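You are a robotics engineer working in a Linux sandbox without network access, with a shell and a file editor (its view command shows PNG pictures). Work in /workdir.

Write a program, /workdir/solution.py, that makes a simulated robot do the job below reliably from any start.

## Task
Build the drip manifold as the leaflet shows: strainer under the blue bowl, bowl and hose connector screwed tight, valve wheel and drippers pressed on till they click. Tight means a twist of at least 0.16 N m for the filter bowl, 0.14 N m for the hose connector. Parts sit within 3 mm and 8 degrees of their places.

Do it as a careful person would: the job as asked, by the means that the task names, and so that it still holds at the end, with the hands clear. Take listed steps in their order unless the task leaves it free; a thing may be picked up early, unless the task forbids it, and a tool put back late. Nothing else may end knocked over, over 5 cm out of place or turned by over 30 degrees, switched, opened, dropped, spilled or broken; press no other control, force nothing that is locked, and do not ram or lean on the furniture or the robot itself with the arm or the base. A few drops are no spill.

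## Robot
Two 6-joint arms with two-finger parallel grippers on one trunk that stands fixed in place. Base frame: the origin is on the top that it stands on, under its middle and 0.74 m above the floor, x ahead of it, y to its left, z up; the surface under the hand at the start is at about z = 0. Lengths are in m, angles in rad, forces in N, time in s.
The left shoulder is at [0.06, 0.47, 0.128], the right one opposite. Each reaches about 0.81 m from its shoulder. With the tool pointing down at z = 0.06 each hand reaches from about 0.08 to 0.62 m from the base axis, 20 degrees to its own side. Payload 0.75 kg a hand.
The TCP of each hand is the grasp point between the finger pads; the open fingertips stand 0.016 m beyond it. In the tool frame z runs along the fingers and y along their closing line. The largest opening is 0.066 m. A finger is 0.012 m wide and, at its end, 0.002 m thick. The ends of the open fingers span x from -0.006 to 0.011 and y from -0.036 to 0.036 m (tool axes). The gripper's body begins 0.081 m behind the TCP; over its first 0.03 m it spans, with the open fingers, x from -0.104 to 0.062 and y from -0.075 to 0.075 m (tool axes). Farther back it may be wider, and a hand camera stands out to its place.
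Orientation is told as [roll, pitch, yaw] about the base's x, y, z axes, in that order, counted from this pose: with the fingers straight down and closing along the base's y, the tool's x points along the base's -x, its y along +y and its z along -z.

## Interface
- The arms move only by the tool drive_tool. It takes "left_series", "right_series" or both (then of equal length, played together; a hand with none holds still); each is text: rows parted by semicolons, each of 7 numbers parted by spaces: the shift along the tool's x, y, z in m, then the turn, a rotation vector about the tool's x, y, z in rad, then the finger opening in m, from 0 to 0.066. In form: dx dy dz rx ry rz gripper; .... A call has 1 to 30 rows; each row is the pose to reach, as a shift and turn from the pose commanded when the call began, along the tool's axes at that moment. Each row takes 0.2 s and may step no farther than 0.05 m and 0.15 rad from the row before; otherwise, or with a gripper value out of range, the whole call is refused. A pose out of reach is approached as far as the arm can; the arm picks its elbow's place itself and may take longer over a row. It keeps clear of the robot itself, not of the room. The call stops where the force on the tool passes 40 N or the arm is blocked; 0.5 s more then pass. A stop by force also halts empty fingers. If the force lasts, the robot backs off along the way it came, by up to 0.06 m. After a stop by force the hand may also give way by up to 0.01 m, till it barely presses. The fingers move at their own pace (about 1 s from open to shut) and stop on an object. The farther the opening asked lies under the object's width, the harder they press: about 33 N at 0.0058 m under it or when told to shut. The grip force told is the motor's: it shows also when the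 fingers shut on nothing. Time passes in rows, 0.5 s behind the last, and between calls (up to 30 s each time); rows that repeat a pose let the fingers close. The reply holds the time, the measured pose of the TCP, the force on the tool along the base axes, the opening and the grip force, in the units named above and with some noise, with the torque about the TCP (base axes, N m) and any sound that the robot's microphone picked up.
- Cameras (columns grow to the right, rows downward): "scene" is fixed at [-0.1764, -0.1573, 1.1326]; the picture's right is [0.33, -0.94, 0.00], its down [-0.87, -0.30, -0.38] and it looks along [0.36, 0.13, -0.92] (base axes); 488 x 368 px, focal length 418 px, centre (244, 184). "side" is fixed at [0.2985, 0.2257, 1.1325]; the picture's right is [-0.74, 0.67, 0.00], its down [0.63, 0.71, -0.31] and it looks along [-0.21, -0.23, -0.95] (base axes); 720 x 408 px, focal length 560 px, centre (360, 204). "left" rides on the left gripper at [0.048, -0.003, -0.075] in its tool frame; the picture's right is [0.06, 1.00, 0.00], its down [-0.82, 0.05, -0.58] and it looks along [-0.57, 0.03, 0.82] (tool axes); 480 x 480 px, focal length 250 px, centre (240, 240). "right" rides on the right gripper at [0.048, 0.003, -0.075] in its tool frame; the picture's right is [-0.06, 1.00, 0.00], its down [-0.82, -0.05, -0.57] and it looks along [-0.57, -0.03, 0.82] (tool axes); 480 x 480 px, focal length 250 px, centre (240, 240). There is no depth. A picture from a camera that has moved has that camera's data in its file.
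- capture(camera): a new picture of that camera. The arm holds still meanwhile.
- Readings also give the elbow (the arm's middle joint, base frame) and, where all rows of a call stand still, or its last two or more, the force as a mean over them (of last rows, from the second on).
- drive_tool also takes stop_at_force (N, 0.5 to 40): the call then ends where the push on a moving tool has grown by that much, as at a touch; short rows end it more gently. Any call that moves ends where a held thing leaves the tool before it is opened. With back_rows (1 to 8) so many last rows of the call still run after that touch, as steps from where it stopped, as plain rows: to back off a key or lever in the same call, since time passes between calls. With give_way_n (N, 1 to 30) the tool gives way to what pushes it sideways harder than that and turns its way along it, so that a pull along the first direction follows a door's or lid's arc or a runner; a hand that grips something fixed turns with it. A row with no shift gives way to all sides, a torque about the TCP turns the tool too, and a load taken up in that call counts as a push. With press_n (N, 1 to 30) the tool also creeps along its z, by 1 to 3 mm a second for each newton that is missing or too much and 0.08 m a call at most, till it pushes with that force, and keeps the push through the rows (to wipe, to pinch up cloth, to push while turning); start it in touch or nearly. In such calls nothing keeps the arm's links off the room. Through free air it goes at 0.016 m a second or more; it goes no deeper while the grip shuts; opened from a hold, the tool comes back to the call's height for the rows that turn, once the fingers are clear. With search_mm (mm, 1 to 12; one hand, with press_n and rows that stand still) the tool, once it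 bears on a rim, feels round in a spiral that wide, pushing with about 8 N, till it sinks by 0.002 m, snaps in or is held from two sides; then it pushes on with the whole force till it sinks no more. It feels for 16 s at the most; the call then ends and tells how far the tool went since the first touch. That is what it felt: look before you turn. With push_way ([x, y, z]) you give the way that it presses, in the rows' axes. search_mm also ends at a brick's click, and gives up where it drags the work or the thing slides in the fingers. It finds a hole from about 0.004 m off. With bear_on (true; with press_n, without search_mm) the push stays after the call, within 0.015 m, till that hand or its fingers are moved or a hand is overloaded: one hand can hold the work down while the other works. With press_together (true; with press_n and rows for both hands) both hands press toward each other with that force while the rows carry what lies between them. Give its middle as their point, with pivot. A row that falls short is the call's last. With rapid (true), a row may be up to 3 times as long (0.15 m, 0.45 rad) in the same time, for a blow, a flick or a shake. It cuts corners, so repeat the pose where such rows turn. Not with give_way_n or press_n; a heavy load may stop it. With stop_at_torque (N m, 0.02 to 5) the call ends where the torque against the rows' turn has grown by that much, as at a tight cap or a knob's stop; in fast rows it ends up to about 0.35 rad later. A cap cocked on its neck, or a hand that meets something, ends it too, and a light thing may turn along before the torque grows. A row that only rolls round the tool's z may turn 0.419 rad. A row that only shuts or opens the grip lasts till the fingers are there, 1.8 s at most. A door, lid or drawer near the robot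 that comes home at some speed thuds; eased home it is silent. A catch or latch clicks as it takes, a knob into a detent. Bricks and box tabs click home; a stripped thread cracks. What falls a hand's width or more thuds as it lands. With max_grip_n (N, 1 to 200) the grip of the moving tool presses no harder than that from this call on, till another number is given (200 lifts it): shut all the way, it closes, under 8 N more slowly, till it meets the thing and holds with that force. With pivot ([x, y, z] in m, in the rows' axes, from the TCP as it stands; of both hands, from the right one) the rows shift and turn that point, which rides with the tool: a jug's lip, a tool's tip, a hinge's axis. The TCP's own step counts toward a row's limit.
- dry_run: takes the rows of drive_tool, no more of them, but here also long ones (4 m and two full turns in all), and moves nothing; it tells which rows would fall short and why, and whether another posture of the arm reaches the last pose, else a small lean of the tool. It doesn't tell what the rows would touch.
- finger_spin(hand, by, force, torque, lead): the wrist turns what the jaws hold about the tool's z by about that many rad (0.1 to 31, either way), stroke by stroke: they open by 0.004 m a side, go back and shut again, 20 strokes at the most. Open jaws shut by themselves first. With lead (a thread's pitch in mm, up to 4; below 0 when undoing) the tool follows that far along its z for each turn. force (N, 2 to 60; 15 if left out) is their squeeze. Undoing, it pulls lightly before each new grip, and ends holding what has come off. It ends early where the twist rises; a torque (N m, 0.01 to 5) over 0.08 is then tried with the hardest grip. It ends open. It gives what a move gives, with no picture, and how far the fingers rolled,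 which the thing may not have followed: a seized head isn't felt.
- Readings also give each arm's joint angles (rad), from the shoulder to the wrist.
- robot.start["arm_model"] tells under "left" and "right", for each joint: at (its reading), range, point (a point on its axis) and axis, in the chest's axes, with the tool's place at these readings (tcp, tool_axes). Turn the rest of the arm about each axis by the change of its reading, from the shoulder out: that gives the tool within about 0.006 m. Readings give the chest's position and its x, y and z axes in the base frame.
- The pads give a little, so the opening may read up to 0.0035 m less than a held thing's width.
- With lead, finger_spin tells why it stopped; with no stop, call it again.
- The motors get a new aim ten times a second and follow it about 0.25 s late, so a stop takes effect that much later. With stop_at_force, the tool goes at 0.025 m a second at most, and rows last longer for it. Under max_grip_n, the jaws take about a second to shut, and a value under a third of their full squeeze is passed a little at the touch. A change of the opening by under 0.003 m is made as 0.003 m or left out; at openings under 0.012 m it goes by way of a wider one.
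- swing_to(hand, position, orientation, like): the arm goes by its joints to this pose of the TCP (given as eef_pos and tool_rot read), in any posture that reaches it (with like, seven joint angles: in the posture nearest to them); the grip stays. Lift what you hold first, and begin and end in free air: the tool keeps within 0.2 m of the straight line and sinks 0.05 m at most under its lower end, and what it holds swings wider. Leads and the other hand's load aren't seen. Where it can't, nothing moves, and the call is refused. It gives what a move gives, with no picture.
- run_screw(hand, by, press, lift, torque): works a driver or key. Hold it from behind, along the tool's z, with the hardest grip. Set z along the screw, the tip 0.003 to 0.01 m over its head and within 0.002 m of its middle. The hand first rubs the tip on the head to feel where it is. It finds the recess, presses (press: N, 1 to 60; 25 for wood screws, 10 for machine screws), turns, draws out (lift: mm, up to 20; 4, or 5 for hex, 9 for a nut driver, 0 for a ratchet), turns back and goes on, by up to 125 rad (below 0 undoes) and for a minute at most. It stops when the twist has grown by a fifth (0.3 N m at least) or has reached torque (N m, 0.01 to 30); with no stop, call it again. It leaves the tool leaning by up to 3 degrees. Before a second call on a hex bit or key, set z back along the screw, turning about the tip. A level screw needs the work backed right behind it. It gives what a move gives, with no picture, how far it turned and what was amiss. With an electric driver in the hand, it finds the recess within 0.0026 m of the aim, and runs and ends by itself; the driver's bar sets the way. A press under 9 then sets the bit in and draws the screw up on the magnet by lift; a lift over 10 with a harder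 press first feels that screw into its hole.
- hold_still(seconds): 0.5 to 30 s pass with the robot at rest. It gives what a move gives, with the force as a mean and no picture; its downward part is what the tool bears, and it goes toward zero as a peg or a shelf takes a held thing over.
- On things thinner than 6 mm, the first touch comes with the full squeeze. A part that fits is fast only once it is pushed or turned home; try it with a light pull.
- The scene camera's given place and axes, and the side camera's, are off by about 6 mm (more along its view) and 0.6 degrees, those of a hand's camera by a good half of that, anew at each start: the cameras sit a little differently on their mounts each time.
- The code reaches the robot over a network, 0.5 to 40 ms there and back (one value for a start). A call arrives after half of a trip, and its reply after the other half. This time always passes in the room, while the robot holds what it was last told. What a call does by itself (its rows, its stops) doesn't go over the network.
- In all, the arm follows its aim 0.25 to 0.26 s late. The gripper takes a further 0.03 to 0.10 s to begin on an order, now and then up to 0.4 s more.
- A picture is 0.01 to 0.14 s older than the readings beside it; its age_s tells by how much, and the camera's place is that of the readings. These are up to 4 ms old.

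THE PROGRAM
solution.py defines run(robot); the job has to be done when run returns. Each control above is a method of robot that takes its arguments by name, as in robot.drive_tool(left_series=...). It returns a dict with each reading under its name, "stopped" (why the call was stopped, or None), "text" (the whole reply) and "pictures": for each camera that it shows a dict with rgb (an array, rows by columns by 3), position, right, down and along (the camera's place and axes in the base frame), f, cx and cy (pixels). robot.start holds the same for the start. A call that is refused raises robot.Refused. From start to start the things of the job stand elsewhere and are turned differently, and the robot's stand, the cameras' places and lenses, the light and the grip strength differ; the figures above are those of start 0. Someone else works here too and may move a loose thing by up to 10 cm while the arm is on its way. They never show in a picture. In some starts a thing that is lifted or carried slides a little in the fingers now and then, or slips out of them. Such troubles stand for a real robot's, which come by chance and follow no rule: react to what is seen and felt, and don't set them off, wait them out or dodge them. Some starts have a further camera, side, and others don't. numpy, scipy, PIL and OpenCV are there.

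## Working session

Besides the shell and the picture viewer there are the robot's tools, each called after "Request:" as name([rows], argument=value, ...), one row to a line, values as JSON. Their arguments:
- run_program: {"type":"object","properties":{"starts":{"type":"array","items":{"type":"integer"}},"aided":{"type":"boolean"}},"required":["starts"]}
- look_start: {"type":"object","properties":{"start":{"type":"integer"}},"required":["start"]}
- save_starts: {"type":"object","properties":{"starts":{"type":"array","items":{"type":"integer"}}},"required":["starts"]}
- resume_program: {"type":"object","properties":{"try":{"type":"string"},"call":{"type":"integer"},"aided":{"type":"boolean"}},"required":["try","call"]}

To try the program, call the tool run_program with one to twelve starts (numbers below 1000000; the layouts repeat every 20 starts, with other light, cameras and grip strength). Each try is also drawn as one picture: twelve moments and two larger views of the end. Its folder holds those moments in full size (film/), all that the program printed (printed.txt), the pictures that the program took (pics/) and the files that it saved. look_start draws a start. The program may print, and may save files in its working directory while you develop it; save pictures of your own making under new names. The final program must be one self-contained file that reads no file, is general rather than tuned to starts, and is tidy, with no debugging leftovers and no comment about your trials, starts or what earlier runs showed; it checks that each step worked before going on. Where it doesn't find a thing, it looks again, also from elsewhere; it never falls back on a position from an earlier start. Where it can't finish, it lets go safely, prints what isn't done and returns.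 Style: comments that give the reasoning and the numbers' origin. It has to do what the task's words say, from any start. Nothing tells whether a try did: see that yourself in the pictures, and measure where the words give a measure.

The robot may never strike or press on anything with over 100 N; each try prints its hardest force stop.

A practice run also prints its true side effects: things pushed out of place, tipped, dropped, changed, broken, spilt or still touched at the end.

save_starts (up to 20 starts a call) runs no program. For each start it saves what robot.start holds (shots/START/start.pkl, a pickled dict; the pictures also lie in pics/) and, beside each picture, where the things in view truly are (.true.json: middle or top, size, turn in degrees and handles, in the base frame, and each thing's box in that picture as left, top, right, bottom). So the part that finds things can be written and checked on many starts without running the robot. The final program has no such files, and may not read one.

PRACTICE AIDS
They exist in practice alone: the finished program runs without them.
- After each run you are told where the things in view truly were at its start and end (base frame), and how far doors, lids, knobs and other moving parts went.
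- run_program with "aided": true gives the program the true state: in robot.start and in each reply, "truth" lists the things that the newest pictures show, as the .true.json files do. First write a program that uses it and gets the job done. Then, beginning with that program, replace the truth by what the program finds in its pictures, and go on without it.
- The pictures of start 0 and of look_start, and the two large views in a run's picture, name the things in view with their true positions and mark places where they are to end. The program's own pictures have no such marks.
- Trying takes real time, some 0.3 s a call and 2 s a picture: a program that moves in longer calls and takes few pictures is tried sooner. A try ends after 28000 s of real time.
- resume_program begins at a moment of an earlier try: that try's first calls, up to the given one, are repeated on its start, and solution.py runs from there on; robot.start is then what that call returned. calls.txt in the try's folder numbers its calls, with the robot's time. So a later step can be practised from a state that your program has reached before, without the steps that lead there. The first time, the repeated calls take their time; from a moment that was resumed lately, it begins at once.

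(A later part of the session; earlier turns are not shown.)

View /workdir/runs/022_start52000/film.png

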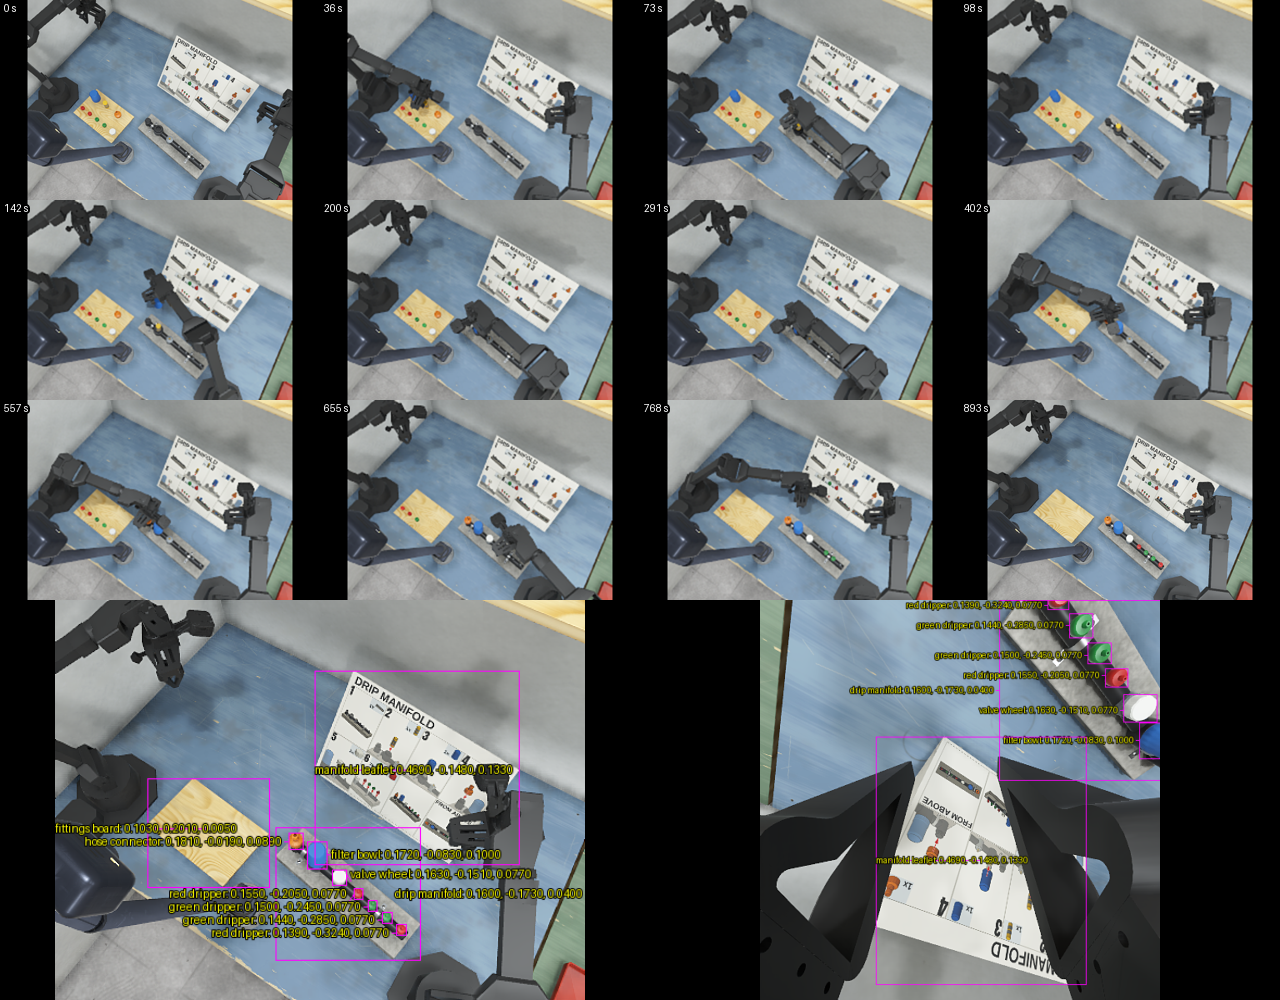

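```bash
cd /workdir && cmp solution.py runs/022_start52000/solution.py && echo same && cat exp/e11.py && cat exp/dbg.py && cat exp/e8.py
```

```text
same
def body(r):
    j = Job(r); rng = np.random.default_rng(int(abs(r.start['left_eef_pos'][0]) * 1e4)); dropped = set(); old = Arm.follow
    def follow(a, path, push=None, **k):
        p = a.held
        if p and p.state == 'held' and p not in dropped and len(path) > 3 and rng.random() < 0.6:
            dropped.add(p); old(a, path[:rng.integers(1, len(path))]); a.jaws(p.grip_width + 0.01); r.hold_still(seconds=0.5); a.jaws(0)
            say('  ## DROP', a.pose[:3, 3] * 1000); raise Setback('dropped')
        return old(a, path, push, **k)
    Arm.follow = follow
    j.survey(); P = j.world.parts
    for p in (P[0], P[3], P[5], P[2], P[1]):
        try:
            if p.fit == 'screw':
                j.screw = lambda arm, part: True; j.inspect = lambda part: setattr(part, 'state', 'home')
            j.MOST_STEPS = 22; j.fit(p); print(p.colour, 'ok', end='; ')
        except Setback as e:
            print(p.colour, 'FAILED', e, end='; '); j.withdraw()
    j.withdraw(); r.capture(camera='scene')
def run(robot): debug_run(robot, body)


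# ======== experiment helpers
import pickle, time, traceback, sys
np.set_printoptions(suppress=True, linewidth=200, precision=1)
class Logged:
    def __init__(s, r):
        s._r = r; s.dry = []; s.start = r.start; s.Refused = r.Refused; s.log = [('start', {}, r.start)]; s.truth = r.start.get('truth')
    def __getattr__(s, n):
        def f(**kw):
            o = getattr(s._r, n)(**kw)
            if n == 'dry_run':
                s.dry.append(o['text']); 'fall short' in o['text'] and say('   dry', o['text'].split('; ')[-1][:40]); return o
            s.log.append((n, kw, {**o, 'pictures': {c: {k: v for k, v in p.items() if k != 'rgb'} for c, p in (o.get('pictures') or {}).items()}}))
            if o.get('truth'): s.truth = o['truth']
            e = extra(o)
            if e and n != 'capture': say('   !!', e)
            return o
        return f
    def save(s): pickle.dump(s.dry, open('dry.pkl', 'wb')); pickle.dump(s.log, open('log.pkl', 'wb')); pickle.dump(REC, open('rec.pkl', 'wb'))
REC = []; LOG = []; ROB = [None]
def say(*a):
    r = ROB[0]; LOG.append(f"{len(r.log)-1 if r else 0:4d} " + ' '.join(str(x) for x in a))
NPIC = [0]
def draw(view, fits, name, k=2):
    im = cv2.resize(((view.rgb / 255.) ** .7 * 255).astype(np.uint8), None, fx=k, fy=k, interpolation=cv2.INTER_CUBIC)
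    m = cv2.resize(view.hidden, None, fx=k, fy=k, interpolation=cv2.INTER_NEAREST)
    cv2.drawContours(im, cv2.findContours(m, cv2.RETR_LIST, cv2.CHAIN_APPROX_SIMPLE)[0], -1, (255, 255, 0), 1)
    for f in fits:
        for p, g in zip(view.pixels(f.edges.points), f.good):
            cv2.circle(im, tuple(((p + 0.5) * k * 16 - 8).astype(int)), 16, (0, 255, 0) if g else (255, 0, 0), -1, cv2.LINE_AA, 4)
    cv2.imwrite(f'{name}.jpg', im[..., ::-1])
def tell(name):
    r = ROB[0]
    return [(t['centre'], t['tilt'], t['yaw'], t['foot_top_z']) for t in (r.truth or []) if t['name'] == name]
def extra(o):
    return ' | '.join(l for l in o['text'].split('\n') if l and not l.startswith(('left_', 'right_', 'clock', 'chest', 'left joints', 'right joints', 'stops so far')))
def inhand(T):
    return f'foot {T[:3, 3] * 1000} axis {np.degrees(T[:2, 2])}'
def hook(cls, name, after=None, before=None):
    if not hasattr(cls, name): return
    old = getattr(cls, name)
    def new(self, *a, **k):
        if before: before(self, *a, **k)
        r = old(self, *a, **k)
        if after: after(self, r, *a, **k)
        return r
    setattr(cls, name, new)
W = [None]
def onman(p):
    return inverse(W[0].manifold.pose @ frame(p.seat)) @ p.pose
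LASTFIT = [None]
def install_hooks():
    hook(Fit, '__init__', lambda f, r, *a, **k: LASTFIT.__setitem__(0, f))
    def looked(w, v, arm):
        import gc; gc.collect(); v.fit = LASTFIT[0]
        w.bodies(); r = ROB[0]; o = r.log[-1][2]
        REC.append(dict(i=len(r.log) - 1, n=sum(l[0] == 'capture' for l in r.log) - 1, pic=o['pictures'][arm.side], pose=v.pose, located=v.located, tool=arm.pose, width=arm.width, side=arm.side, mount=arm.mount,
            large=[b.pose for b in (w.manifold, w.board, w.leaflet)], parts=[(p.state, p.pose, p.in_hand, p.gripped, arm.held is p) for p in w.parts], truth=o.get('truth')))
        W[0] = w; v.tag = f'd{len(ROB[0].log)-1:04d}'; v.fits = [v.fit]; draw(v, v.fits, v.tag)
        say(f' look {arm.side[0]} loc={int(v.located)}', [(v.fit.matches(i)[0], round(float(v.fit.matches(i)[1]), 2)) for i in (0, 1)], 'bias', arm.bias[:3] * 1000, 'man', w.manifold.position[:2] * 1000, f'{np.degrees(heading(w.manifold.pose[:3,0])):.1f}', f"t={arm.reply['clock']:.0f}")
    hook(World, 'look', looked)
    def fitted(kind):
        def f(w, fit, view, p, *a):
            if isinstance(p, Arm): p = p.held
            if DEPTH[0]: return
            if hasattr(view, 'tag'): view.fits.append(fit); draw(view, view.fits, view.tag)
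            c, s = fit.matches()
            say(f'  {kind} {p.colour} ok={int(fit.accepted)} {c} {s:.2f}', inhand(p.in_hand) + ' | seat ' + inhand(onman(p)) if kind == 'held' else inhand(onman(p)) if kind == 'seated' else inhand(p.pose), tell(p.name) if ROB[0].truth and kind != 'resting' else '')
        return f
    hook(World, 'see_held', fitted('held')); hook(World, 'see_seated', fitted('seated')); hook(World, 'see_resting', fitted('resting'))
    DEPTH = [0]
    def down(*a, **k): DEPTH[0] += 1
    def found(w, r, view, p, within=9, least=0):
        DEPTH[0] -= 1
        if r or not least: say('  find', p.colour, within, f'{inhand(p.pose)} up {p.axis[2]:.2f}' if r else None, tell(p.name) if r and within < 1 else '')
    hook(World, 'find_part', found, down)
    def reviewed(w, r, view, **k): DEPTH[0] -= 1
    hook(World, 'review_parts', reviewed, down)
    hook(Job, 'advance', None, lambda j, p: say(f'== {p.name} {p.state}'))
    hook(Job, 'recover', None, lambda j: say('  ** SETBACK', sys.exc_info()[1]))
    hook(Arm, 'mean_twist', lambda a, r: say(f'  mean twist {r:.3f}'))
    hook(Planner, 'stroke', lambda p, r, *a: say('  stroke', np.round(r, 2).tolist()))
    hook(World, 'find_large', lambda w, r, v, bs: say('  large', {b.name: round(float(s), 2) for b, s in w.scores.items()}))
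    hook(Handling, 'grip', lambda j, r, a, p: say('  gripped', inhand(p.in_hand)))
    hook(World, 'see_leaflet', lambda w, r, v: say('  leaflet', w.leaflet.pose is not None and (w.leaflet.position * 1000, round(np.degrees(heading(w.leaflet.pose[:3, 0])), 1)), w.leaflet_doubt))
    hook(Arm, 'hover', lambda a, r, *x: say(f'  hover {r*1000:.2f}'))
    hook(Arm, 'jaws', lambda a, r, o, **k: say(f"  jaws {o*1000:.0f} -> {a.width*1000:.1f} {r[a.side+'_gripper_force']}"))
    def followed(a, r, path, push=None, **k):
        if push is not None:
            s = ''
            if a.held: a.held.pose = a.pose @ a.held.in_hand; s = inhand(onman(a.held)) if a.held.state != 'held' or np.linalg.norm(onman(a.held)[:2, 3]) < 0.02 else inhand(a.held.pose)
            say(f'  push {push:.0f} {s} F {a.force} tw {a.twist:.2f} roll {a.q[5]:.3f} lag {(a.aim-a.q)[5]*1000:.0f} w {a.width*1000:.1f}')
    hook(Arm, 'follow', followed)
    hook(Handling, 'go', lambda j, r, a, pose, above=0: say(f'  go {a.side[0]} {a.pose[:3,3]*1000} yaw {np.degrees(heading(a.pose[:3,1]))-90:.0f} lean {np.degrees(np.arcsin(a.pose[2,0])):.0f}'))
def debug_run(robot, body):
    r = ROB[0] = Logged(robot); install_hooks(); t0 = time.time()
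    try: body(r)
    except Exception: say(traceback.format_exc()); print(traceback.format_exc()[-600:])
    finally:
        r.save(); open('log.txt', 'w').write('\n'.join(LOG) + '\n'); print('calls', len(r.log), 'real', round(time.time() - t0), 'setbacks', sum('SETBACK' in l for l in LOG))
plain_run = run
def run(robot): debug_run(robot, plain_run)
```

```bash
cd /workdir && cp solution.py tmp/solution_final_022.py && ./build.sh exp/dbg.py exp/e11.py && cat src/50_job.py src/55_fitting.py
```

```text
2207 solution.py


# ----------------------------------------------------------------------------------------------
# Handling: looking round, and taking, carrying and leaving parts.
# ----------------------------------------------------------------------------------------------

class Handling:
    def __init__(self, robot):
        self.world = World(robot)
        self.plan = Planner(self.world)
        self.searched = {}  # for each part, how many places it has been looked for from

    # ------------------------------------------------------------------ moving

    def go(self, arm, pose, above=0.0):
        goal = arm.joints_for(pose)
        if goal is None:
            raise Setback("the place is out of reach")
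        for leg in self.plan.route(arm, raised(arm, goal, pose[2, 3] + above)):
            arm.follow(leg)

    def park(self, arm):
        parking = self.plan.parking(arm)
        if np.linalg.norm(arm.pose[:3, 3] - parking[:3, 3]) > 0.04:
            self.go(arm, parking)

    def travel(self, arm, pose, above=0.0):
        self.park(self.world.other(arm))
        self.go(arm, pose, above)

    def rise(self, arm, by):
        arm.glide(arm.pose_at(raised(arm, arm.q, arm.pose[2, 3] + by)))

    # ------------------------------------------------------------------ looking round

    def lookouts(self, near):
        """All (arm, pose) to look from, two for each arm in turn, the arm nearer to a place first."""
        arms = sorted(self.world.arms, key=lambda arm: arm.reach(near))
        places = [(rank // 2, arm, pose) for arm in arms for rank, pose in enumerate(self.plan.lookouts(arm, near[0]))]
        return [place[1:] for place in sorted(places, key=lambda place: place[0])]

    def look_from(self, arm, pose):
        arm.opening = FULLY_OPEN
        self.travel(arm, pose)
        view = self.world.look(arm)
        self.world.see_leaflet(view)
        return view

    def survey(self):
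        world = self.world
        large, views = [*world.fixtures, world.leaflet], []

        def unsure():  # a thing in plain view scores 0.75 or more
            return [body for body in large if world.scores.get(body, 0) < 0.7]

        for view in world.fixed_views():
            world.find_large(view, large)
            views.append(view)
        for arm in world.arms:  # above the leaflet's top, wherever that stands
            self.rise(arm, max(0.31 - arm.pose[2, 3], 0.01))
        for arm in world.arms:
            self.park(arm)
        for view in world.fixed_views() if unsure() else ():
            world.find_large(view, unsure())
            views.append(view)
        for count, (arm, pose) in enumerate(self.lookouts(np.array([0.16, 0, 0]))):
            if not unsure() or count >= 4 and all(body.pose is not None for body in world.fixtures):
                break
            self.travel(arm, pose)
            world.find_large(world.hand_view(arm), unsure())
        if any(body.pose is None for body in world.fixtures):
            raise Setback("the manifold or the board of parts is not to be seen")
        views += [self.look_from(*self.lookouts(fixture.position)[0]) for fixture in world.fixtures]
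        world.wide_views = [(view, shows_stuff(view, "bench")) for view in views]
        world.review_parts(views[-1])
        for part in world.parts:  # one that is not known could be knocked over
            if part.pose is None:
                with contextlib.suppress(Setback):
                    self.search(part)

    def search(self, part):
        """Looks from ever other places till a part is found; the fixed cameras come last."""
        world = self.world
        places = self.lookouts(world.board.position if part.last_seen is None else part.last_seen)
        for _ in places:
            self.searched[part] = count = self.searched.get(part, part.last_seen is None) + 1
            arm, pose = places[(count - 1) % len(places)]
            world.review_parts(self.look_from(arm, pose))
            if part.pose is not None:
                return
        self.park(arm)
        for view in world.fixed_views():
            world.review_parts(view)
        if part.pose is None:
            raise Setback("it is not to be seen")

    # ------------------------------------------------------------------ taking and leaving

    def sight(self, arm, part):
        """Finds a part's exact place from close by."""
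        world = self.world
        if part.state == "started":
            world.loosen(world.manifold, 0.0015)  # it is not fixed, and gives a little to the work
        view = world.look(arm)
        if part.state == "started":
            seen = world.see_seated(view, part).accepted
        else:
            seen = (world.see_resting(view, part).quality > 0.8 and part.upright
                    or world.find_part(view, part, part.height, least=0.5) or world.find_part(view, part, 0.07))
        if not seen:
            part.lose()
            world.review_parts(view)
            raise Setback("it is not where it was")
        return view

    def take(self, arm, part, pose):
        """Comes down over a part, looking from two heights, and grips it."""
        arm.opening = approach_opening(part)
        self.travel(arm, pose, part.clear_height)
        for first in (True, False):
            middle, axis = part.middle, part.axis
            view = self.sight(arm, part)
            if np.linalg.norm(part.middle - middle) > 0.025 or part.axis @ axis < 0.95:
                raise Setback("it does not lie as it seemed")
            pose = self.plan.grip_pose(part, turn(np.cross(axis, part.axis)[2] * UP) @ pose[:3, :3])
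            if first:
                self.world.review_parts(view, but=part)
                if Clearance(self.world, arm, [part], arm.opening).of_hand(shifted(pose, 0.01 * UP)) < 0:
                    raise Setback("another thing is in the fingers' way")
                arm.glide(shifted(pose, 0.005 * UP))
        arm.hover(pose, PINCH, 0.004, 0.001)
        arm.settle(PINCH, placed(pose, PINCH)[2])
        self.grip(arm, part)

    def grip(self, arm, part):
        """The strainer's thin mesh gets a light grip; the others need all of it for twist and push."""
        arm.jaws(0, max_grip_n=12 if part.fit == "stand" else 200)
        if not self.holds(arm, part):
            arm.jaws(approach_opening(part))
            raise Setback("the fingers have not got it")
        self.world.bodies()
        # The pads have brought it to their middle, and into line with them.
        seen = inverse(arm.pose) @ part.pose
        middle, axis = placed(seen, part.grip_height * UP) * (1, 0, 1), unit(seen[:3, 2] * (1, 0, 1))
        axes = turn((0, np.arctan2(axis[0], axis[2]), 0))
        part.in_hand = part.gripped = frame(middle - part.grip_height * axis, axes)
        arm.held, part.on_manifold = part, None
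        if part.state == "loose":
            part.state, part.fast = "held", False

    def holds(self, arm, part):
        """The opening may read 3.5 mm less than a held thing's width."""
        return -0.005 < arm.width - part.grip_width < 0.004

    def release(self, arm):
        part = arm.held
        self.world.bodies()
        if part.state == "held":
            part.state = "loose"
        else:
            part.on_manifold = inverse(self.world.manifold.pose) @ part.pose
        arm.held = None
        arm.jaws(release_opening(part))

    def see_held(self, arm):
        """Finds how the part sits in the fingers now, since it may have slid; False if that isn't seen."""
        view = self.world.look(arm)
        if not self.holds(arm, arm.held):
            raise Setback("it has slipped out of the fingers")
        seen = self.world.see_held(view, arm).accepted
        if arm.held.state == "held":
            self.world.review_parts(view)
        return seen

    def upright_at(self, arm, position):
        """The pose, nearest to the present one, in which the held part stands upright at a position."""
        part = arm.held
        self.world.bodies()
        return frame(position, turn(np.cross(part.axis, UP)) @ part.pose[:3, :3]) @ inverse(part.in_hand)

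    def put_down(self, arm, part):
        """Leaves a held part on a free place, for the other hand or for a better grip."""
        rest, pose = self.plan.relay(arm, part, part.in_hand)
        self.travel(arm, pose, self.plan.tallest())
        self.see_held(arm)
        if self.plan.room(part, rest[:3, 3]) < 0.03:
            raise Setback("another thing has come onto its place")
        pose = self.upright_at(arm, rest[:3, 3]) if rest[2, 2] > 0.8 else pose
        arm.glide(shifted(pose, 0.003 * UP))
        arm.glide(shifted(arm.pose, (pose[2, 3] - arm.pose[2, 3] - 0.001) * UP), push=3)
        self.release(arm)
        part.pose = frame(np.r_[part.position[:2], rest[2, 3]], np.eye(3) if rest[2, 2] > 0.8 else part.pose[:3, :3])
        self.rise(arm, part.clear_height)
        self.sight(arm, part)


# ----------------------------------------------------------------------------------------------
# The job. Each part goes from loose to held, started and home; after a setback the hands draw
# back, and the next step is chosen by the state that the part is then found in.
# ----------------------------------------------------------------------------------------------

class Job(Handling):
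    OVER_ALL = 0.145  # the bowl's top, at 0.131 m, is the highest thing on the manifold
    MOST_STEPS = 40  # for one part; it takes 4 to 7 when all goes well
    FREE_TURNS = 2.3  # are run in whole strokes; both threads take three turns
    PITCH = 0.0024 / (2 * np.pi)  # between the bowl's 3 mm and the connector's 1.8 mm a turn
    # A dripper finds its barb from 1.2 mm off. After two misses these places round the seat are tried (tool axes).
    AIMS = MM * np.array([(0, 0), (0, 0), (1.2, 0), (-1.2, 0), (2.2, 0), (-2.2, 0), (0, 1), (0, -1)])

    def off_seat(self, part):
        """How far a part is beside its place and above it, and how much it leans."""
        self.world.bodies()
        shift = part.position - self.plan.seat(part)[:3, 3]
        return np.linalg.norm(shift[:2]), shift[2], np.linalg.norm(part.axis[:2]) + (part.axis[2] < 0)

    def centred(self, part):
        beside, _, lean = self.off_seat(part)
        return beside < 0.0025 and lean < 0.12

    def fitting_pose(self, arm, part):
        """The hand's pose for the held part's place; None if it takes the other hand or a new grip."""
        pads = placed(inverse(part.in_hand), PINCH)[2]
        firm = max(part.grip_height - 0.015, 0.004) < pads < part.body_height + 0.001
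        if arm in self.plan.fitters(part) and firm and slant(part.in_hand) < MOST_SLANT[part.fit] + 0.08:
            best = self.plan.placing(arm, part, part.in_hand, self.plan.seat(part))

    # ------------------------------------------------------------------ onto the seat

    def target(self, arm, part):
        aside = arm.pose[:3, :2] @ self.AIMS[part.misses % len(self.AIMS)]
        return self.plan.seat(part)[:3, 3] + aside * (1, 1, 0)

    def start(self, arm, part, pose):
        """Sets a held part onto its seat, looking first from above all that may have been moved."""
        planned = self.plan.seat(part)
        self.travel(arm, pose, self.OVER_ALL - part.seat[2])
        if not self.see_held(arm):
            return self.put_down(arm, part)
        moved = np.linalg.norm(twist_to(planned, self.plan.seat(part))[:3])
        if moved > 0.01 or self.fitting_pose(arm, part) is None:
            return
        pose = self.upright_at(arm, self.target(arm, part))
        arm.glide(arm.pose_at(raised(arm, arm.joints_for(pose, arm.q), pose[2, 3] + part.depth + 0.012)))
        for attempt in range(6):
            if not self.see_held(arm):
                raise Setback("it is not to be seen between the fingers")
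            foot = part.in_hand[:3, 3]
            pose = self.upright_at(arm, self.target(arm, part) + (part.depth - 0.001) * UP)
            if attempt and np.linalg.norm(arm.miss(foot, placed(pose, foot))) < 0.0005 + 0.0001 * attempt:
                break
            arm.hover(pose, foot, 0.005, 0.0004)
        part.state = "started"
        part.starts += 1
        arm.follow(arm.swing(arm.q, arm.lowered(arm.q, foot, part.rim - 0.003)), push=0)

    def take_off(self, part, why):
        """Has a part that has not gone onto its seat lifted, to start it anew."""
        part.state, part.fast = "held", False
        part.misses += 1
        raise Setback(why)

    def missed(self, arm, part):
        """A part that bears on top of its seat tells its true height, and so what the camera can't:
        how far along the line of sight it sits in the fingers."""
        error = np.clip(self.off_seat(part)[1] - part.depth, -0.004, 0.004)
        sight = unit(part.in_hand[:3, 3] - arm.mount[:3, 3])
        part.in_hand = part.gripped = shifted(part.in_hand, -error * sight / (arm.pose[2, :3] @ sight))
        self.take_off(part, "it has missed its seat")

    def stand(self, arm, part):
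        """The strainer is only lowered into the filter head. That narrows half-way down, and a strainer
        pushed onto this ledge swings in the fingers; so it goes by steps, with little more than friction."""
        foot, ledge, stuck = part.in_hand[:3, 3], part.depth / 2, 0
        for _ in range(14):
            proud = self.off_seat(part)[1]
            if proud < 0.0005 or stuck > 1:
                break
            pose = self.upright_at(arm, self.target(arm, part) + (ledge - 0.001) * UP)
            if proud > ledge - 0.002 and np.linalg.norm(arm.miss(foot, placed(pose, foot))) > 0.0011:
                arm.hover(pose, foot, 0.005)
                stuck = 0
            else:
                arm.follow([arm.lowered(arm.q, foot, part.position[2] - 0.003)] * 2,
                           push=None if proud > ledge + 0.002 else 2 * stuck)
                stuck = (stuck + 1) * (proud - 0.0005 < self.off_seat(part)[1] < ledge + 0.002)
        self.see_held(arm)
        if not self.centred(part):
            self.take_off(part, "it has swung in the fingers")
        if self.off_seat(part)[1] > ledge / 2:
            self.take_off(part, "it has missed its seat")
        return True

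    # ------------------------------------------------------------------ push fits

    def push_home(self, arm, pose, most, gentle_over=np.inf):
        """Pushes the hand toward a pose, ever harder while it sticks, till a snap is heard, the force
        reads most (N), or it is 3 mm past the pose. While it is more than gentle_over above the pose,
        15 N are enough: the most that friction alone reads. Returns whether it snapped."""
        snaps, push = arm.snaps, 3
        while arm.snaps == snaps and push < 45 and arm.pose[2, 3] > pose[2, 3] - 0.003:
            height = arm.pose[2, 3]
            try:
                arm.glide(shifted(pose, (height - 0.001 - pose[2, 3]) * UP), push=push)
            except Setback:  # the robot's own limit of 40 N
                break
            if arm.force[2] > (15 if arm.pose[2, 3] > pose[2, 3] + gentle_over else most):
                break
            push += 3 * (arm.pose[2, 3] > height - 0.001)
        arm.glide(arm.pose, push=0)
        return arm.snaps > snaps

    def press(self, arm, part):
        """From about 25 N on, a part slides between the pads; if that is too little, press_down follows.
        It is only let go where it is far enough on not to fall off."""
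        if self.push_home(arm, self.upright_at(arm, self.target(arm, part)), 22, part.depth - 0.001):
            return True
        self.see_held(arm)
        if self.off_seat(part)[1] > 0.55 * part.depth:
            self.missed(arm, part)
        if not self.centred(part):
            self.take_off(part, "it has gone down beside its seat")
        return False

    def press_down(self, arm, part):
        """Presses with the fingertips on the part's top, 10 mm apart to leave a nozzle free."""
        axes = tool_axes(heading(arm.pose[:3, 1]) - np.pi / 2)
        proud = self.off_seat(part)[1]
        pose = frame(placed(self.plan.seat(part), (part.body_height + proud) * UP) - axes @ TIPS, axes)
        arm.jaws(0.01)
        arm.hover(pose, TIPS, part.height - part.body_height + 0.004)
        arm.hover(pose, TIPS, 0.003)
        arm.follow(arm.swing(arm.q, arm.lowered(arm.q, TIPS, placed(pose, TIPS)[2])), push=0)
        part.fast = self.push_home(arm, shifted(pose, -max(proud, 0) * UP), 36)
        self.rise(arm, 0.025)

    # ------------------------------------------------------------------ threads

    def screw(self, arm, part):
        """Strokes of the wrist, with a new grip for each."""
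        arm.glide(shifted(arm.pose, -0.003 * UP), push=4)
        back, forth = self.plan.stroke(arm, part)
        if forth - back < 0.3:
            raise Setback("there is no room to turn it")
        yaw, angle = heading(arm.pose[:3, 1]) - np.pi / 2, forth
        first_height, first_turned = self.off_seat(part)[1], part.turned
        while not self.tighten(arm, part, angle):
            turned = part.turned - first_turned
            if turned > 4 * np.pi and self.off_seat(part)[1] > max(first_height - 0.001, 0.005):
                self.take_off(part, "its thread has not taken")
            if turned > 10 * np.pi:
                raise Setback("it does not come tight")
            self.release(arm)
            for _ in range(3):
                arm.glide(self.plan.grip_pose(part, tool_axes(yaw - back)))
                self.sight(arm, part)
                if np.linalg.norm(placed(arm.pose, PINCH) - placed(part.pose, part.grip_height * UP)) < 0.0025:
                    break
            self.grip(arm, part)
            angle = forth - back
        return True

    def tighten(self, arm, part, angle):
        """One stroke, in steps after each of which the twist is read. Returns whether the part is tight.

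        The seal takes up some 0.45 N m a rad over the last half rad, and then comes a hard stop. So steps
        of 0.25 rad can't pass it unfelt, and those of 0.05 rad end it gently. What is read beyond the drag
        of the free thread has to be 0.05 N m more than the task asks: five times its scatter."""
        gripped, centre, twists = arm.pose, part.position, part.twists
        done, step = 0, max(0.1, self.FREE_TURNS * 2 * np.pi - part.turned)
        while done < angle - 0.01:
            step = min(step, angle - done)
            rows = np.r_[np.linspace(0, step, int(step / 0.11) + 2)[1:], step]
            level = shifted(gripped, (arm.pose[2, 3] - gripped[2, 3] - 0.0001) * UP)
            part.turned += step
            arm.trace([shifted(spun(level, centre, done + more), -self.PITCH * more * UP) for more in rows], push=4,
                      **(dict(stop_at_torque=0.25) if step > 0.3 else {}))
            done += step
            drag = np.clip(np.median(twists[:15]), 0.02, 0.12) if len(twists) > 5 else 0.06
            twists.append(arm.mean_twist() if arm.twist > drag + 0.06 else arm.twist)
            step = 0.05 if max(twists[-2:]) > drag + 0.06 else 0.25
            # A weak grip may slip before that; turning on would only walk the part out of the pads.
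            slips = max(twists[-6:]) > max(twists[-3:]) and max(twists[-6:]) > drag + part.tight
            if twists[-1] > drag + part.tight + 0.05 or slips:
                return True
        return False

    # ------------------------------------------------------------------ the order of things

    def inspect(self, part):
        """Looks at a part that has been left on its seat, and goes on with it if it is not home."""
        arm = min(self.plan.fitters(part), key=lambda arm: np.linalg.norm(arm.pose[:3, 3] - part.position))
        grip = self.plan.grip(arm, part, 0)
        if grip is None:
            raise Setback("no hand can get at it")
        arm.opening = approach_opening(part)
        self.travel(arm, grip[1], part.clear_height)
        self.sight(arm, part)
        # Heights are seen to 1.5 mm; a part that has missed its seat stands 6 mm too high, or more.
        if part.fast and self.centred(part) and self.off_seat(part)[1] < 0.004:
            part.state = "home"
        elif part.fit == "press" and self.centred(part):
            self.press_down(arm, part)
        else:
            part.fast = False
            self.take(arm, part, grip[1])
            if part.fit != "screw":
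                self.take_off(part, "it does not sit right")

    def advance(self, part):
        """The one step that brings a part nearer to its place."""
        arm = next((arm for arm in self.world.arms if arm.held is part), None)
        self.world.bodies()
        if part.pose is None:
            self.search(part)
        elif part.state == "loose":
            arm, pose = self.plan.fetch(part)
            if pose is None:
                part.lose()  # another look may place it, or what is in the way, better
                raise Setback("no hand can get at it")
            self.take(arm, part, pose)
            self.rise(arm, 0.03)
        elif part.state == "held":
            pose = self.fitting_pose(arm, part)
            self.put_down(arm, part) if pose is None else self.start(arm, part, pose)
        elif arm:
            part.fast = dict(stand=self.stand, screw=self.screw, press=self.press)[part.fit](arm, part)
            self.release(arm)
            self.rise(arm, part.clear_height)
        else:
            self.inspect(part)

    def recover(self):
        """After a setback: finds out what the hands still hold, and lifts them off the work."""
        for arm in self.world.arms:
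            part = arm.held
            if part:
                arm.jaws(0)
                if part.state == "started":
                    self.release(arm)
                elif not self.holds(arm, part):
                    self.release(arm)
                    part.lose()
            if arm.pose[2, 3] < 0.17:
                self.rise(arm, 0.04)

    def fit(self, part):
        troubles = ["it would not go home"]
        for _ in range(self.MOST_STEPS):
            # Where the same setback comes again, the hand comes from another side, for another view and grip.
            self.plan.bearing = (0, 1, -1, 2, -2)[(troubles.count(troubles[-1]) - 1) % 5]
            try:
                self.advance(part)
            except Setback as setback:
                troubles.append(str(setback))
                with contextlib.suppress(Setback):
                    self.recover()
            if part.state == "home":
                return
        raise Setback(f"{part.name}: {troubles[-1]}")

    def check_all(self):
        """A last look at all that can be seen; a part that has left its place counts as lost."""
        world = self.world
        arm, pose = self.lookouts(world.manifold.position)[0]
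        self.travel(arm, pose)
        view = world.look(arm)
        for part in world.parts[1:]:
            share = colour_share(view, part, world.bodies(but=[part]))
            if view.located and share is not None and share < 0.2:
                part.state = "started"

    def build(self):
        self.survey()
        world = self.world
        # The drippers are one step. Those nearest to the fetching arm's foot are hard to get at, so they
        # come last, when their neighbours are gone.
        supplier = min(world.arms, key=lambda arm: arm.reach(world.board.position))
        drippers = sorted(world.parts[4:], key=lambda part: 0 if part.pose is None else -supplier.reach(part.position))
        for part in world.parts[:4] + drippers:
            self.fit(part)
        self.check_all()
        for part in world.parts:
            if part.state != "home":
                self.fit(part)

    def withdraw(self):
        """Leaves what is still held where it can't fall, and takes the hands away."""
        for arm in self.world.arms * 3:
            if arm.held:
                with contextlib.suppress(Setback):
                    self.put_down(arm, arm.held)
        for arm in sorted(self.world.arms, key=lambda arm: arm.pose[2, 3]):
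            with contextlib.suppress(Setback):
                self.park(arm)


def run(robot):
    job = Job(robot)
    try:
        job.build()
    except Setback as setback:
        print(f"Stopped: {setback}.")
    job.withdraw()
    undone = [part.name for part in job.world.parts if part.state != "home"]
    print("Not done: " + ", ".join(undone) + "." if undone else "The manifold is built.")
```

Request:
run_program(starts=[300,303,305,310,313,317], aided=true)

```text
start 300: the program ran to its end; ended at 743 s after 513 calls; force stops 0; side effects: none; picture: runs/023_start300/film.png
truly, at the start (base frame, m): drip manifold middle [0.16, -0.173, 0.04], turned -98.0 degrees; strainer middle [0.146, 0.213, 0.037], turned 86.0 degrees; filter bowl middle [0.151, 0.287, 0.041], turned 86.0 degrees; hose connector middle [0.14, 0.138, 0.03], turned 86.0 degrees; valve wheel middle [0.056, 0.104, 0.018], turned 86.0 degrees; red dripper middle [0.071, 0.308, 0.022], turned 86.0 degrees; green dripper middle [0.063, 0.209, 0.022], turned 86.0 degrees; green dripper middle [0.06, 0.159, 0.022], turned 86.0 degrees; red dripper middle [0.067, 0.259, 0.022], turned 86.0 degrees; manifold leaflet middle [0.469, -0.148, 0.133], turned -95.0 degrees; scrap tray middle [0.23, -0.717, 0.013], turned -89.0 degrees; fittings board middle [0.103, 0.201, 0.005], turned -94.0 degrees
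truly, at the end (base frame, m): drip manifold middle [0.16, -0.173, 0.04], turned -98.0 degrees; strainer middle [0.172, -0.084, 0.096], turned 125.0 degrees; filter bowl middle [0.173, -0.084, 0.109], turned -173.0 degrees; hose connector middle [0.201, 0.415, 0.021], turned 33.0 degrees; valve wheel middle [0.287, -0.145, 0.009], turned -105.0 degrees; red dripper middle [0.071, 0.308, 0.022], turned 86.0 degrees; green dripper middle [0.07, 0.211, 0.022], turned 94.0 degrees; green dripper middle [0.362, 0.323, 0.01], turned 27.0 degrees; red dripper middle [0.067, 0.259, 0.022], turned 86.0 degrees; manifold leaflet middle [0.472, -0.152, 0.133], turned -95.0 degrees; fittings board middle [0.103, 0.201, 0.005], turned -94.0 degrees
yellow ok; white FAILED valve wheel: it has missed its seat; green FAILED green dripper: there is no free place to put it down; orange FAILED hose connector: there is no free place to put it down; blue ok; calls 510 real 1443 setbacks 52

start 303: the program ran to its end; ended at 11 s after 6 calls; force stops 0; side effects: none; picture: runs/023_start303/film.png
truly, at the start (base frame, m): drip manifold middle [0.159, -0.134, 0.04], turned -90.0 degrees; strainer middle [0.142, 0.243, 0.037], turned 97.0 degrees; filter bowl middle [0.133, 0.317, 0.041], turned 97.0 degrees; hose connector middle [0.151, 0.168, 0.03], turned 97.0 degrees; valve wheel middle [0.074, 0.119, 0.018], turned 97.0 degrees; red dripper middle [0.05, 0.323, 0.022], turned 97.0 degrees; green dripper middle [0.062, 0.224, 0.022], turned 97.0 degrees; green dripper middle [0.067, 0.174, 0.022], turned 97.0 degrees; red dripper middle [0.056, 0.273, 0.022], turned 97.0 degrees; manifold leaflet middle [0.457, 0.078, 0.133], turned -63.0 degrees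; fittings board middle [0.102, 0.223, 0.005], turned -83.0 degrees
truly, at the end (base frame, m): drip manifold middle [0.159, -0.134, 0.04], turned -90.0 degrees; strainer middle [0.142, 0.243, 0.037], turned 97.0 degrees; filter bowl middle [0.133, 0.317, 0.041], turned 97.0 degrees; hose connector middle [0.151, 0.168, 0.03], turned 97.0 degrees; valve wheel middle [0.074, 0.119, 0.018], turned 97.0 degrees; red dripper middle [0.05, 0.323, 0.022], turned 97.0 degrees; green dripper middle [0.062, 0.224, 0.022], turned 97.0 degrees; green dripper middle [0.067, 0.174, 0.022], turned 97.0 degrees; red dripper middle [0.056, 0.273, 0.022], turned 97.0 degrees; fittings board middle [0.102, 0.223, 0.005], turned -83.0 degrees; manifold leaflet middle [0.457, 0.078, 0.133], turned -63.0 degrees
m)
    ~~~~~~~~~^^^^^
  File "solution.py", line 1606, in park
    self.go(arm, parking)
    ~~~~~~~^^^^^^^^^^^^^^
  File "solution.py", line 2132, in new
    r = old(self, *a, **k)
  File "solution.py", line 1601, in go
    arm.follow(leg)
    ~~~~~~~~~~^^^^^
  File "solution.py", line 2196, in follow
    return old(a, path, push, **k)
  File "solution.py", line 2132, in new
    r = old(self, *a, **k)
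  File "solution.py", line 884, in follow
    raise Setback(reply["stopped"])
<run_path>.Setback: stopped in row 17 (right hand): the arm was blocked; the commanded pose is now the measured one

calls 7 real 14 setbacks 0

start 305: the program ran to its end; ended at 462 s after 357 calls; force stops 0; side effects: none; picture: runs/023_start305/film.png
truly, at the start (base frame, m): drip manifold middle [0.152, -0.145, 0.04], turned -92.0 degrees; strainer middle [0.106, 0.239, 0.037], turned 94.0 degrees; filter bowl middle [0.101, 0.313, 0.041], turned 94.0 degrees; hose connector middle [0.112, 0.164, 0.03], turned 94.0 degrees; valve wheel middle [0.033, 0.118, 0.018], turned 94.0 degrees; red dripper middle [0.018, 0.323, 0.022], turned 94.0 degrees; green dripper middle [0.025, 0.223, 0.022], turned 94.0 degrees; green dripper middle [0.029, 0.173, 0.022], turned 94.0 degrees; red dripper middle [0.022, 0.273, 0.022], turned 94.0 degrees; scrap tray middle [0.27, -0.684, 0.013], turned -86.0 degrees; fittings board middle [0.066, 0.221, 0.005], turned -86.0 degrees; manifold leaflet middle [0.376, 0.006, 0.133], turned -71.0 degrees
truly, at the end (base frame, m): drip manifold middle [0.152, -0.145, 0.04], turned -92.0 degrees; strainer middle [0.156, -0.056, 0.096], turned 89.0 degrees; filter bowl middle [0.156, -0.055, 0.109], turned 86.0 degrees; hose connector middle [0.159, 0.01, 0.095], turned 86.0 degrees; valve wheel middle [0.153, -0.123, 0.077], turned 89.0 degrees; red dripper middle [0.018, 0.323, 0.022], turned 94.0 degrees; green dripper middle [0.025, 0.223, 0.022], turned 94.0 degrees; green dripper middle [0.149, -0.218, 0.077], turned -136.0 degrees; red dripper middle [0.022, 0.273, 0.022], turned 94.0 degrees; fittings board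 middle [0.066, 0.221, 0.005], turned -86.0 degrees; manifold leaflet middle [0.376, 0.006, 0.133], turned -71.0 degrees; scrap tray middle [0.27, -0.684, 0.013], turned -86.0 degrees
yellow ok; white ok; green ok; orange ok; blue ok; calls 350 real 747 setbacks 7

start 310: the program ran to its end; ended at 489 s after 367 calls; force stops 0; side effects: none; picture: runs/023_start310/film.png
truly, at the start (base frame, m): drip manifold middle [0.175, 0.139, 0.04], turned 89.0 degrees; strainer middle [0.101, -0.251, 0.037], turned -92.0 degrees; filter bowl middle [0.099, -0.326, 0.041], turned -92.0 degrees; hose connector middle [0.104, -0.176, 0.03], turned -92.0 degrees; valve wheel middle [0.187, -0.139, 0.018], turned -92.0 degrees; red dripper middle [0.18, -0.344, 0.022], turned -92.0 degrees; green dripper middle [0.184, -0.244, 0.022], turned -92.0 degrees; green dripper middle [0.185, -0.194, 0.022], turned -92.0 degrees; red dripper middle [0.182, -0.294, 0.022], turned -92.0 degrees; fittings board middle [0.144, -0.237, 0.005], turned 88.0 degrees
truly, at the end (base frame, m): drip manifold middle [0.175, 0.139, 0.04], turned 89.0 degrees; strainer middle [0.173, 0.049, 0.096], turned -165.0 degrees; filter bowl middle [0.173, 0.049, 0.109], turned -88.0 degrees; hose connector middle [0.172, -0.016, 0.095], turned -91.0 degrees; valve wheel middle [0.175, 0.117, 0.077], turned 141.0 degrees; red dripper middle [0.18, -0.344, 0.022], turned -92.0 degrees; green dripper middle [0.176, 0.212, 0.077], turned -101.0 degrees; green dripper middle [0.185, -0.194, 0.022], turned -92.0 degrees; red dripper middle [0.182, -0.294, 0.022], turned -92.0 degrees; fittings board middle [0.144, -0.237, 0.005], turned 88.0 degrees
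yellow ok; white ok; green ok; orange ok; blue ok; calls 360 real 790 setbacks 6

start 313: the program ran to its end; ended at 482 s after 370 calls; force stops 0; side effects: none; picture: runs/023_start313/film.png
truly, at the start (base frame, m): drip manifold middle [0.187, -0.156, 0.04], turned -93.0 degrees; strainer middle [0.187, 0.231, 0.037], turned 84.0 degrees; filter bowl middle [0.196, 0.306, 0.041], turned 84.0 degrees; hose connector middle [0.179, 0.157, 0.03], turned 84.0 degrees; valve wheel middle [0.093, 0.126, 0.018], turned 84.0 degrees; red dripper middle [0.116, 0.33, 0.022], turned 84.0 degrees; green dripper middle [0.105, 0.231, 0.022], turned 84.0 degrees; green dripper middle [0.099, 0.181, 0.022], turned 84.0 degrees; red dripper middle [0.11, 0.28, 0.022], turned 84.0 degrees; fittings board middle [0.144, 0.221, 0.005], turned -96.0 degrees; manifold leaflet middle [0.472, -0.052, 0.133], turned -81.0 degrees
truly, at the end (base frame, m): drip manifold middle [0.187, -0.156, 0.04], turned -93.0 degrees; strainer middle [0.191, -0.066, 0.096], turned 40.0 degrees; filter bowl middle [0.192, -0.066, 0.109], turned 26.0 degrees; hose connector middle [0.195, -0.001, 0.095], turned 87.0 degrees; valve wheel middle [0.188, -0.134, 0.077], turned 60.0 degrees; red dripper middle [0.116, 0.33, 0.022], turned 84.0 degrees; green dripper middle [0.105, 0.231, 0.022], turned 84.0 degrees; green dripper middle [0.183, -0.229, 0.077], turned 58.0 degrees; red dripper middle [0.11, 0.28, 0.022], turned 84.0 degrees; fittings board middle [0.144, 0.221, 0.005], turned -96.0 degrees; manifold leaflet middle [0.472, -0.052, 0.133], turned -81.0 degrees
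yellow ok; white ok; green ok; orange ok; blue ok; calls 365 real 759 setbacks 5

start 317: the program ran to its end; ended at 715 s after 501 calls; force stops 0; side effects: none; picture: runs/023_start317/film.png
truly, at the start (base frame, m): drip manifold middle [0.152, -0.148, 0.04], turned -93.0 degrees; strainer middle [0.175, 0.248, 0.037], turned 90.0 degrees; filter bowl middle [0.175, 0.323, 0.041], turned 90.0 degrees; hose connector middle [0.174, 0.173, 0.03], turned 90.0 degrees; valve wheel middle [0.092, 0.133, 0.018], turned 90.0 degrees; red dripper middle [0.094, 0.338, 0.022], turned 90.0 degrees; green dripper middle [0.093, 0.238, 0.022], turned 90.0 degrees; green dripper middle [0.092, 0.188, 0.022], turned 90.0 degrees; red dripper middle [0.093, 0.288, 0.022], turned 90.0 degrees; scrap tray middle [0.266, -0.685, 0.013], turned -90.0 degrees; fittings board middle [0.133, 0.233, 0.005], turned -90.0 degrees; manifold leaflet middle [0.382, -0.088, 0.133], turned -87.0 degrees
truly, at the end (base frame, m): drip manifold middle [0.151, -0.149, 0.04], turned -93.0 degrees; strainer middle [0.156, -0.059, 0.096], turned 52.0 degrees; filter bowl middle [0.156, -0.059, 0.109], turned 87.0 degrees; hose connector middle [0.236, -0.386, 0.015], turned -99.0 degrees; valve wheel middle [0.032, -0.136, 0.009], turned -131.0 degrees; red dripper middle [0.093, 0.338, 0.022], turned 90.0 degrees; green dripper middle [0.272, -0.03, 0.013], turned -42.0 degrees; green dripper middle [0.092, 0.188, 0.022], turned 90.0 degrees; red dripper middle [0.093, 0.288, 0.022], turned 90.0 degrees; fittings board middle [0.133, 0.233, 0.005], turned -90.0 degrees; manifold leaflet middle [0.382, -0.088, 0.133], turned -87.0 degrees; scrap tray middle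 [0.266, -0.685, 0.013], turned -90.0 degrees
yellow ok; white FAILED valve wheel: it has missed its seat; green FAILED green dripper: there is no free place to put it down; orange FAILED hose connector: there is no free place to put it down; blue ok; calls 494 real 1379 setbacks 49
```

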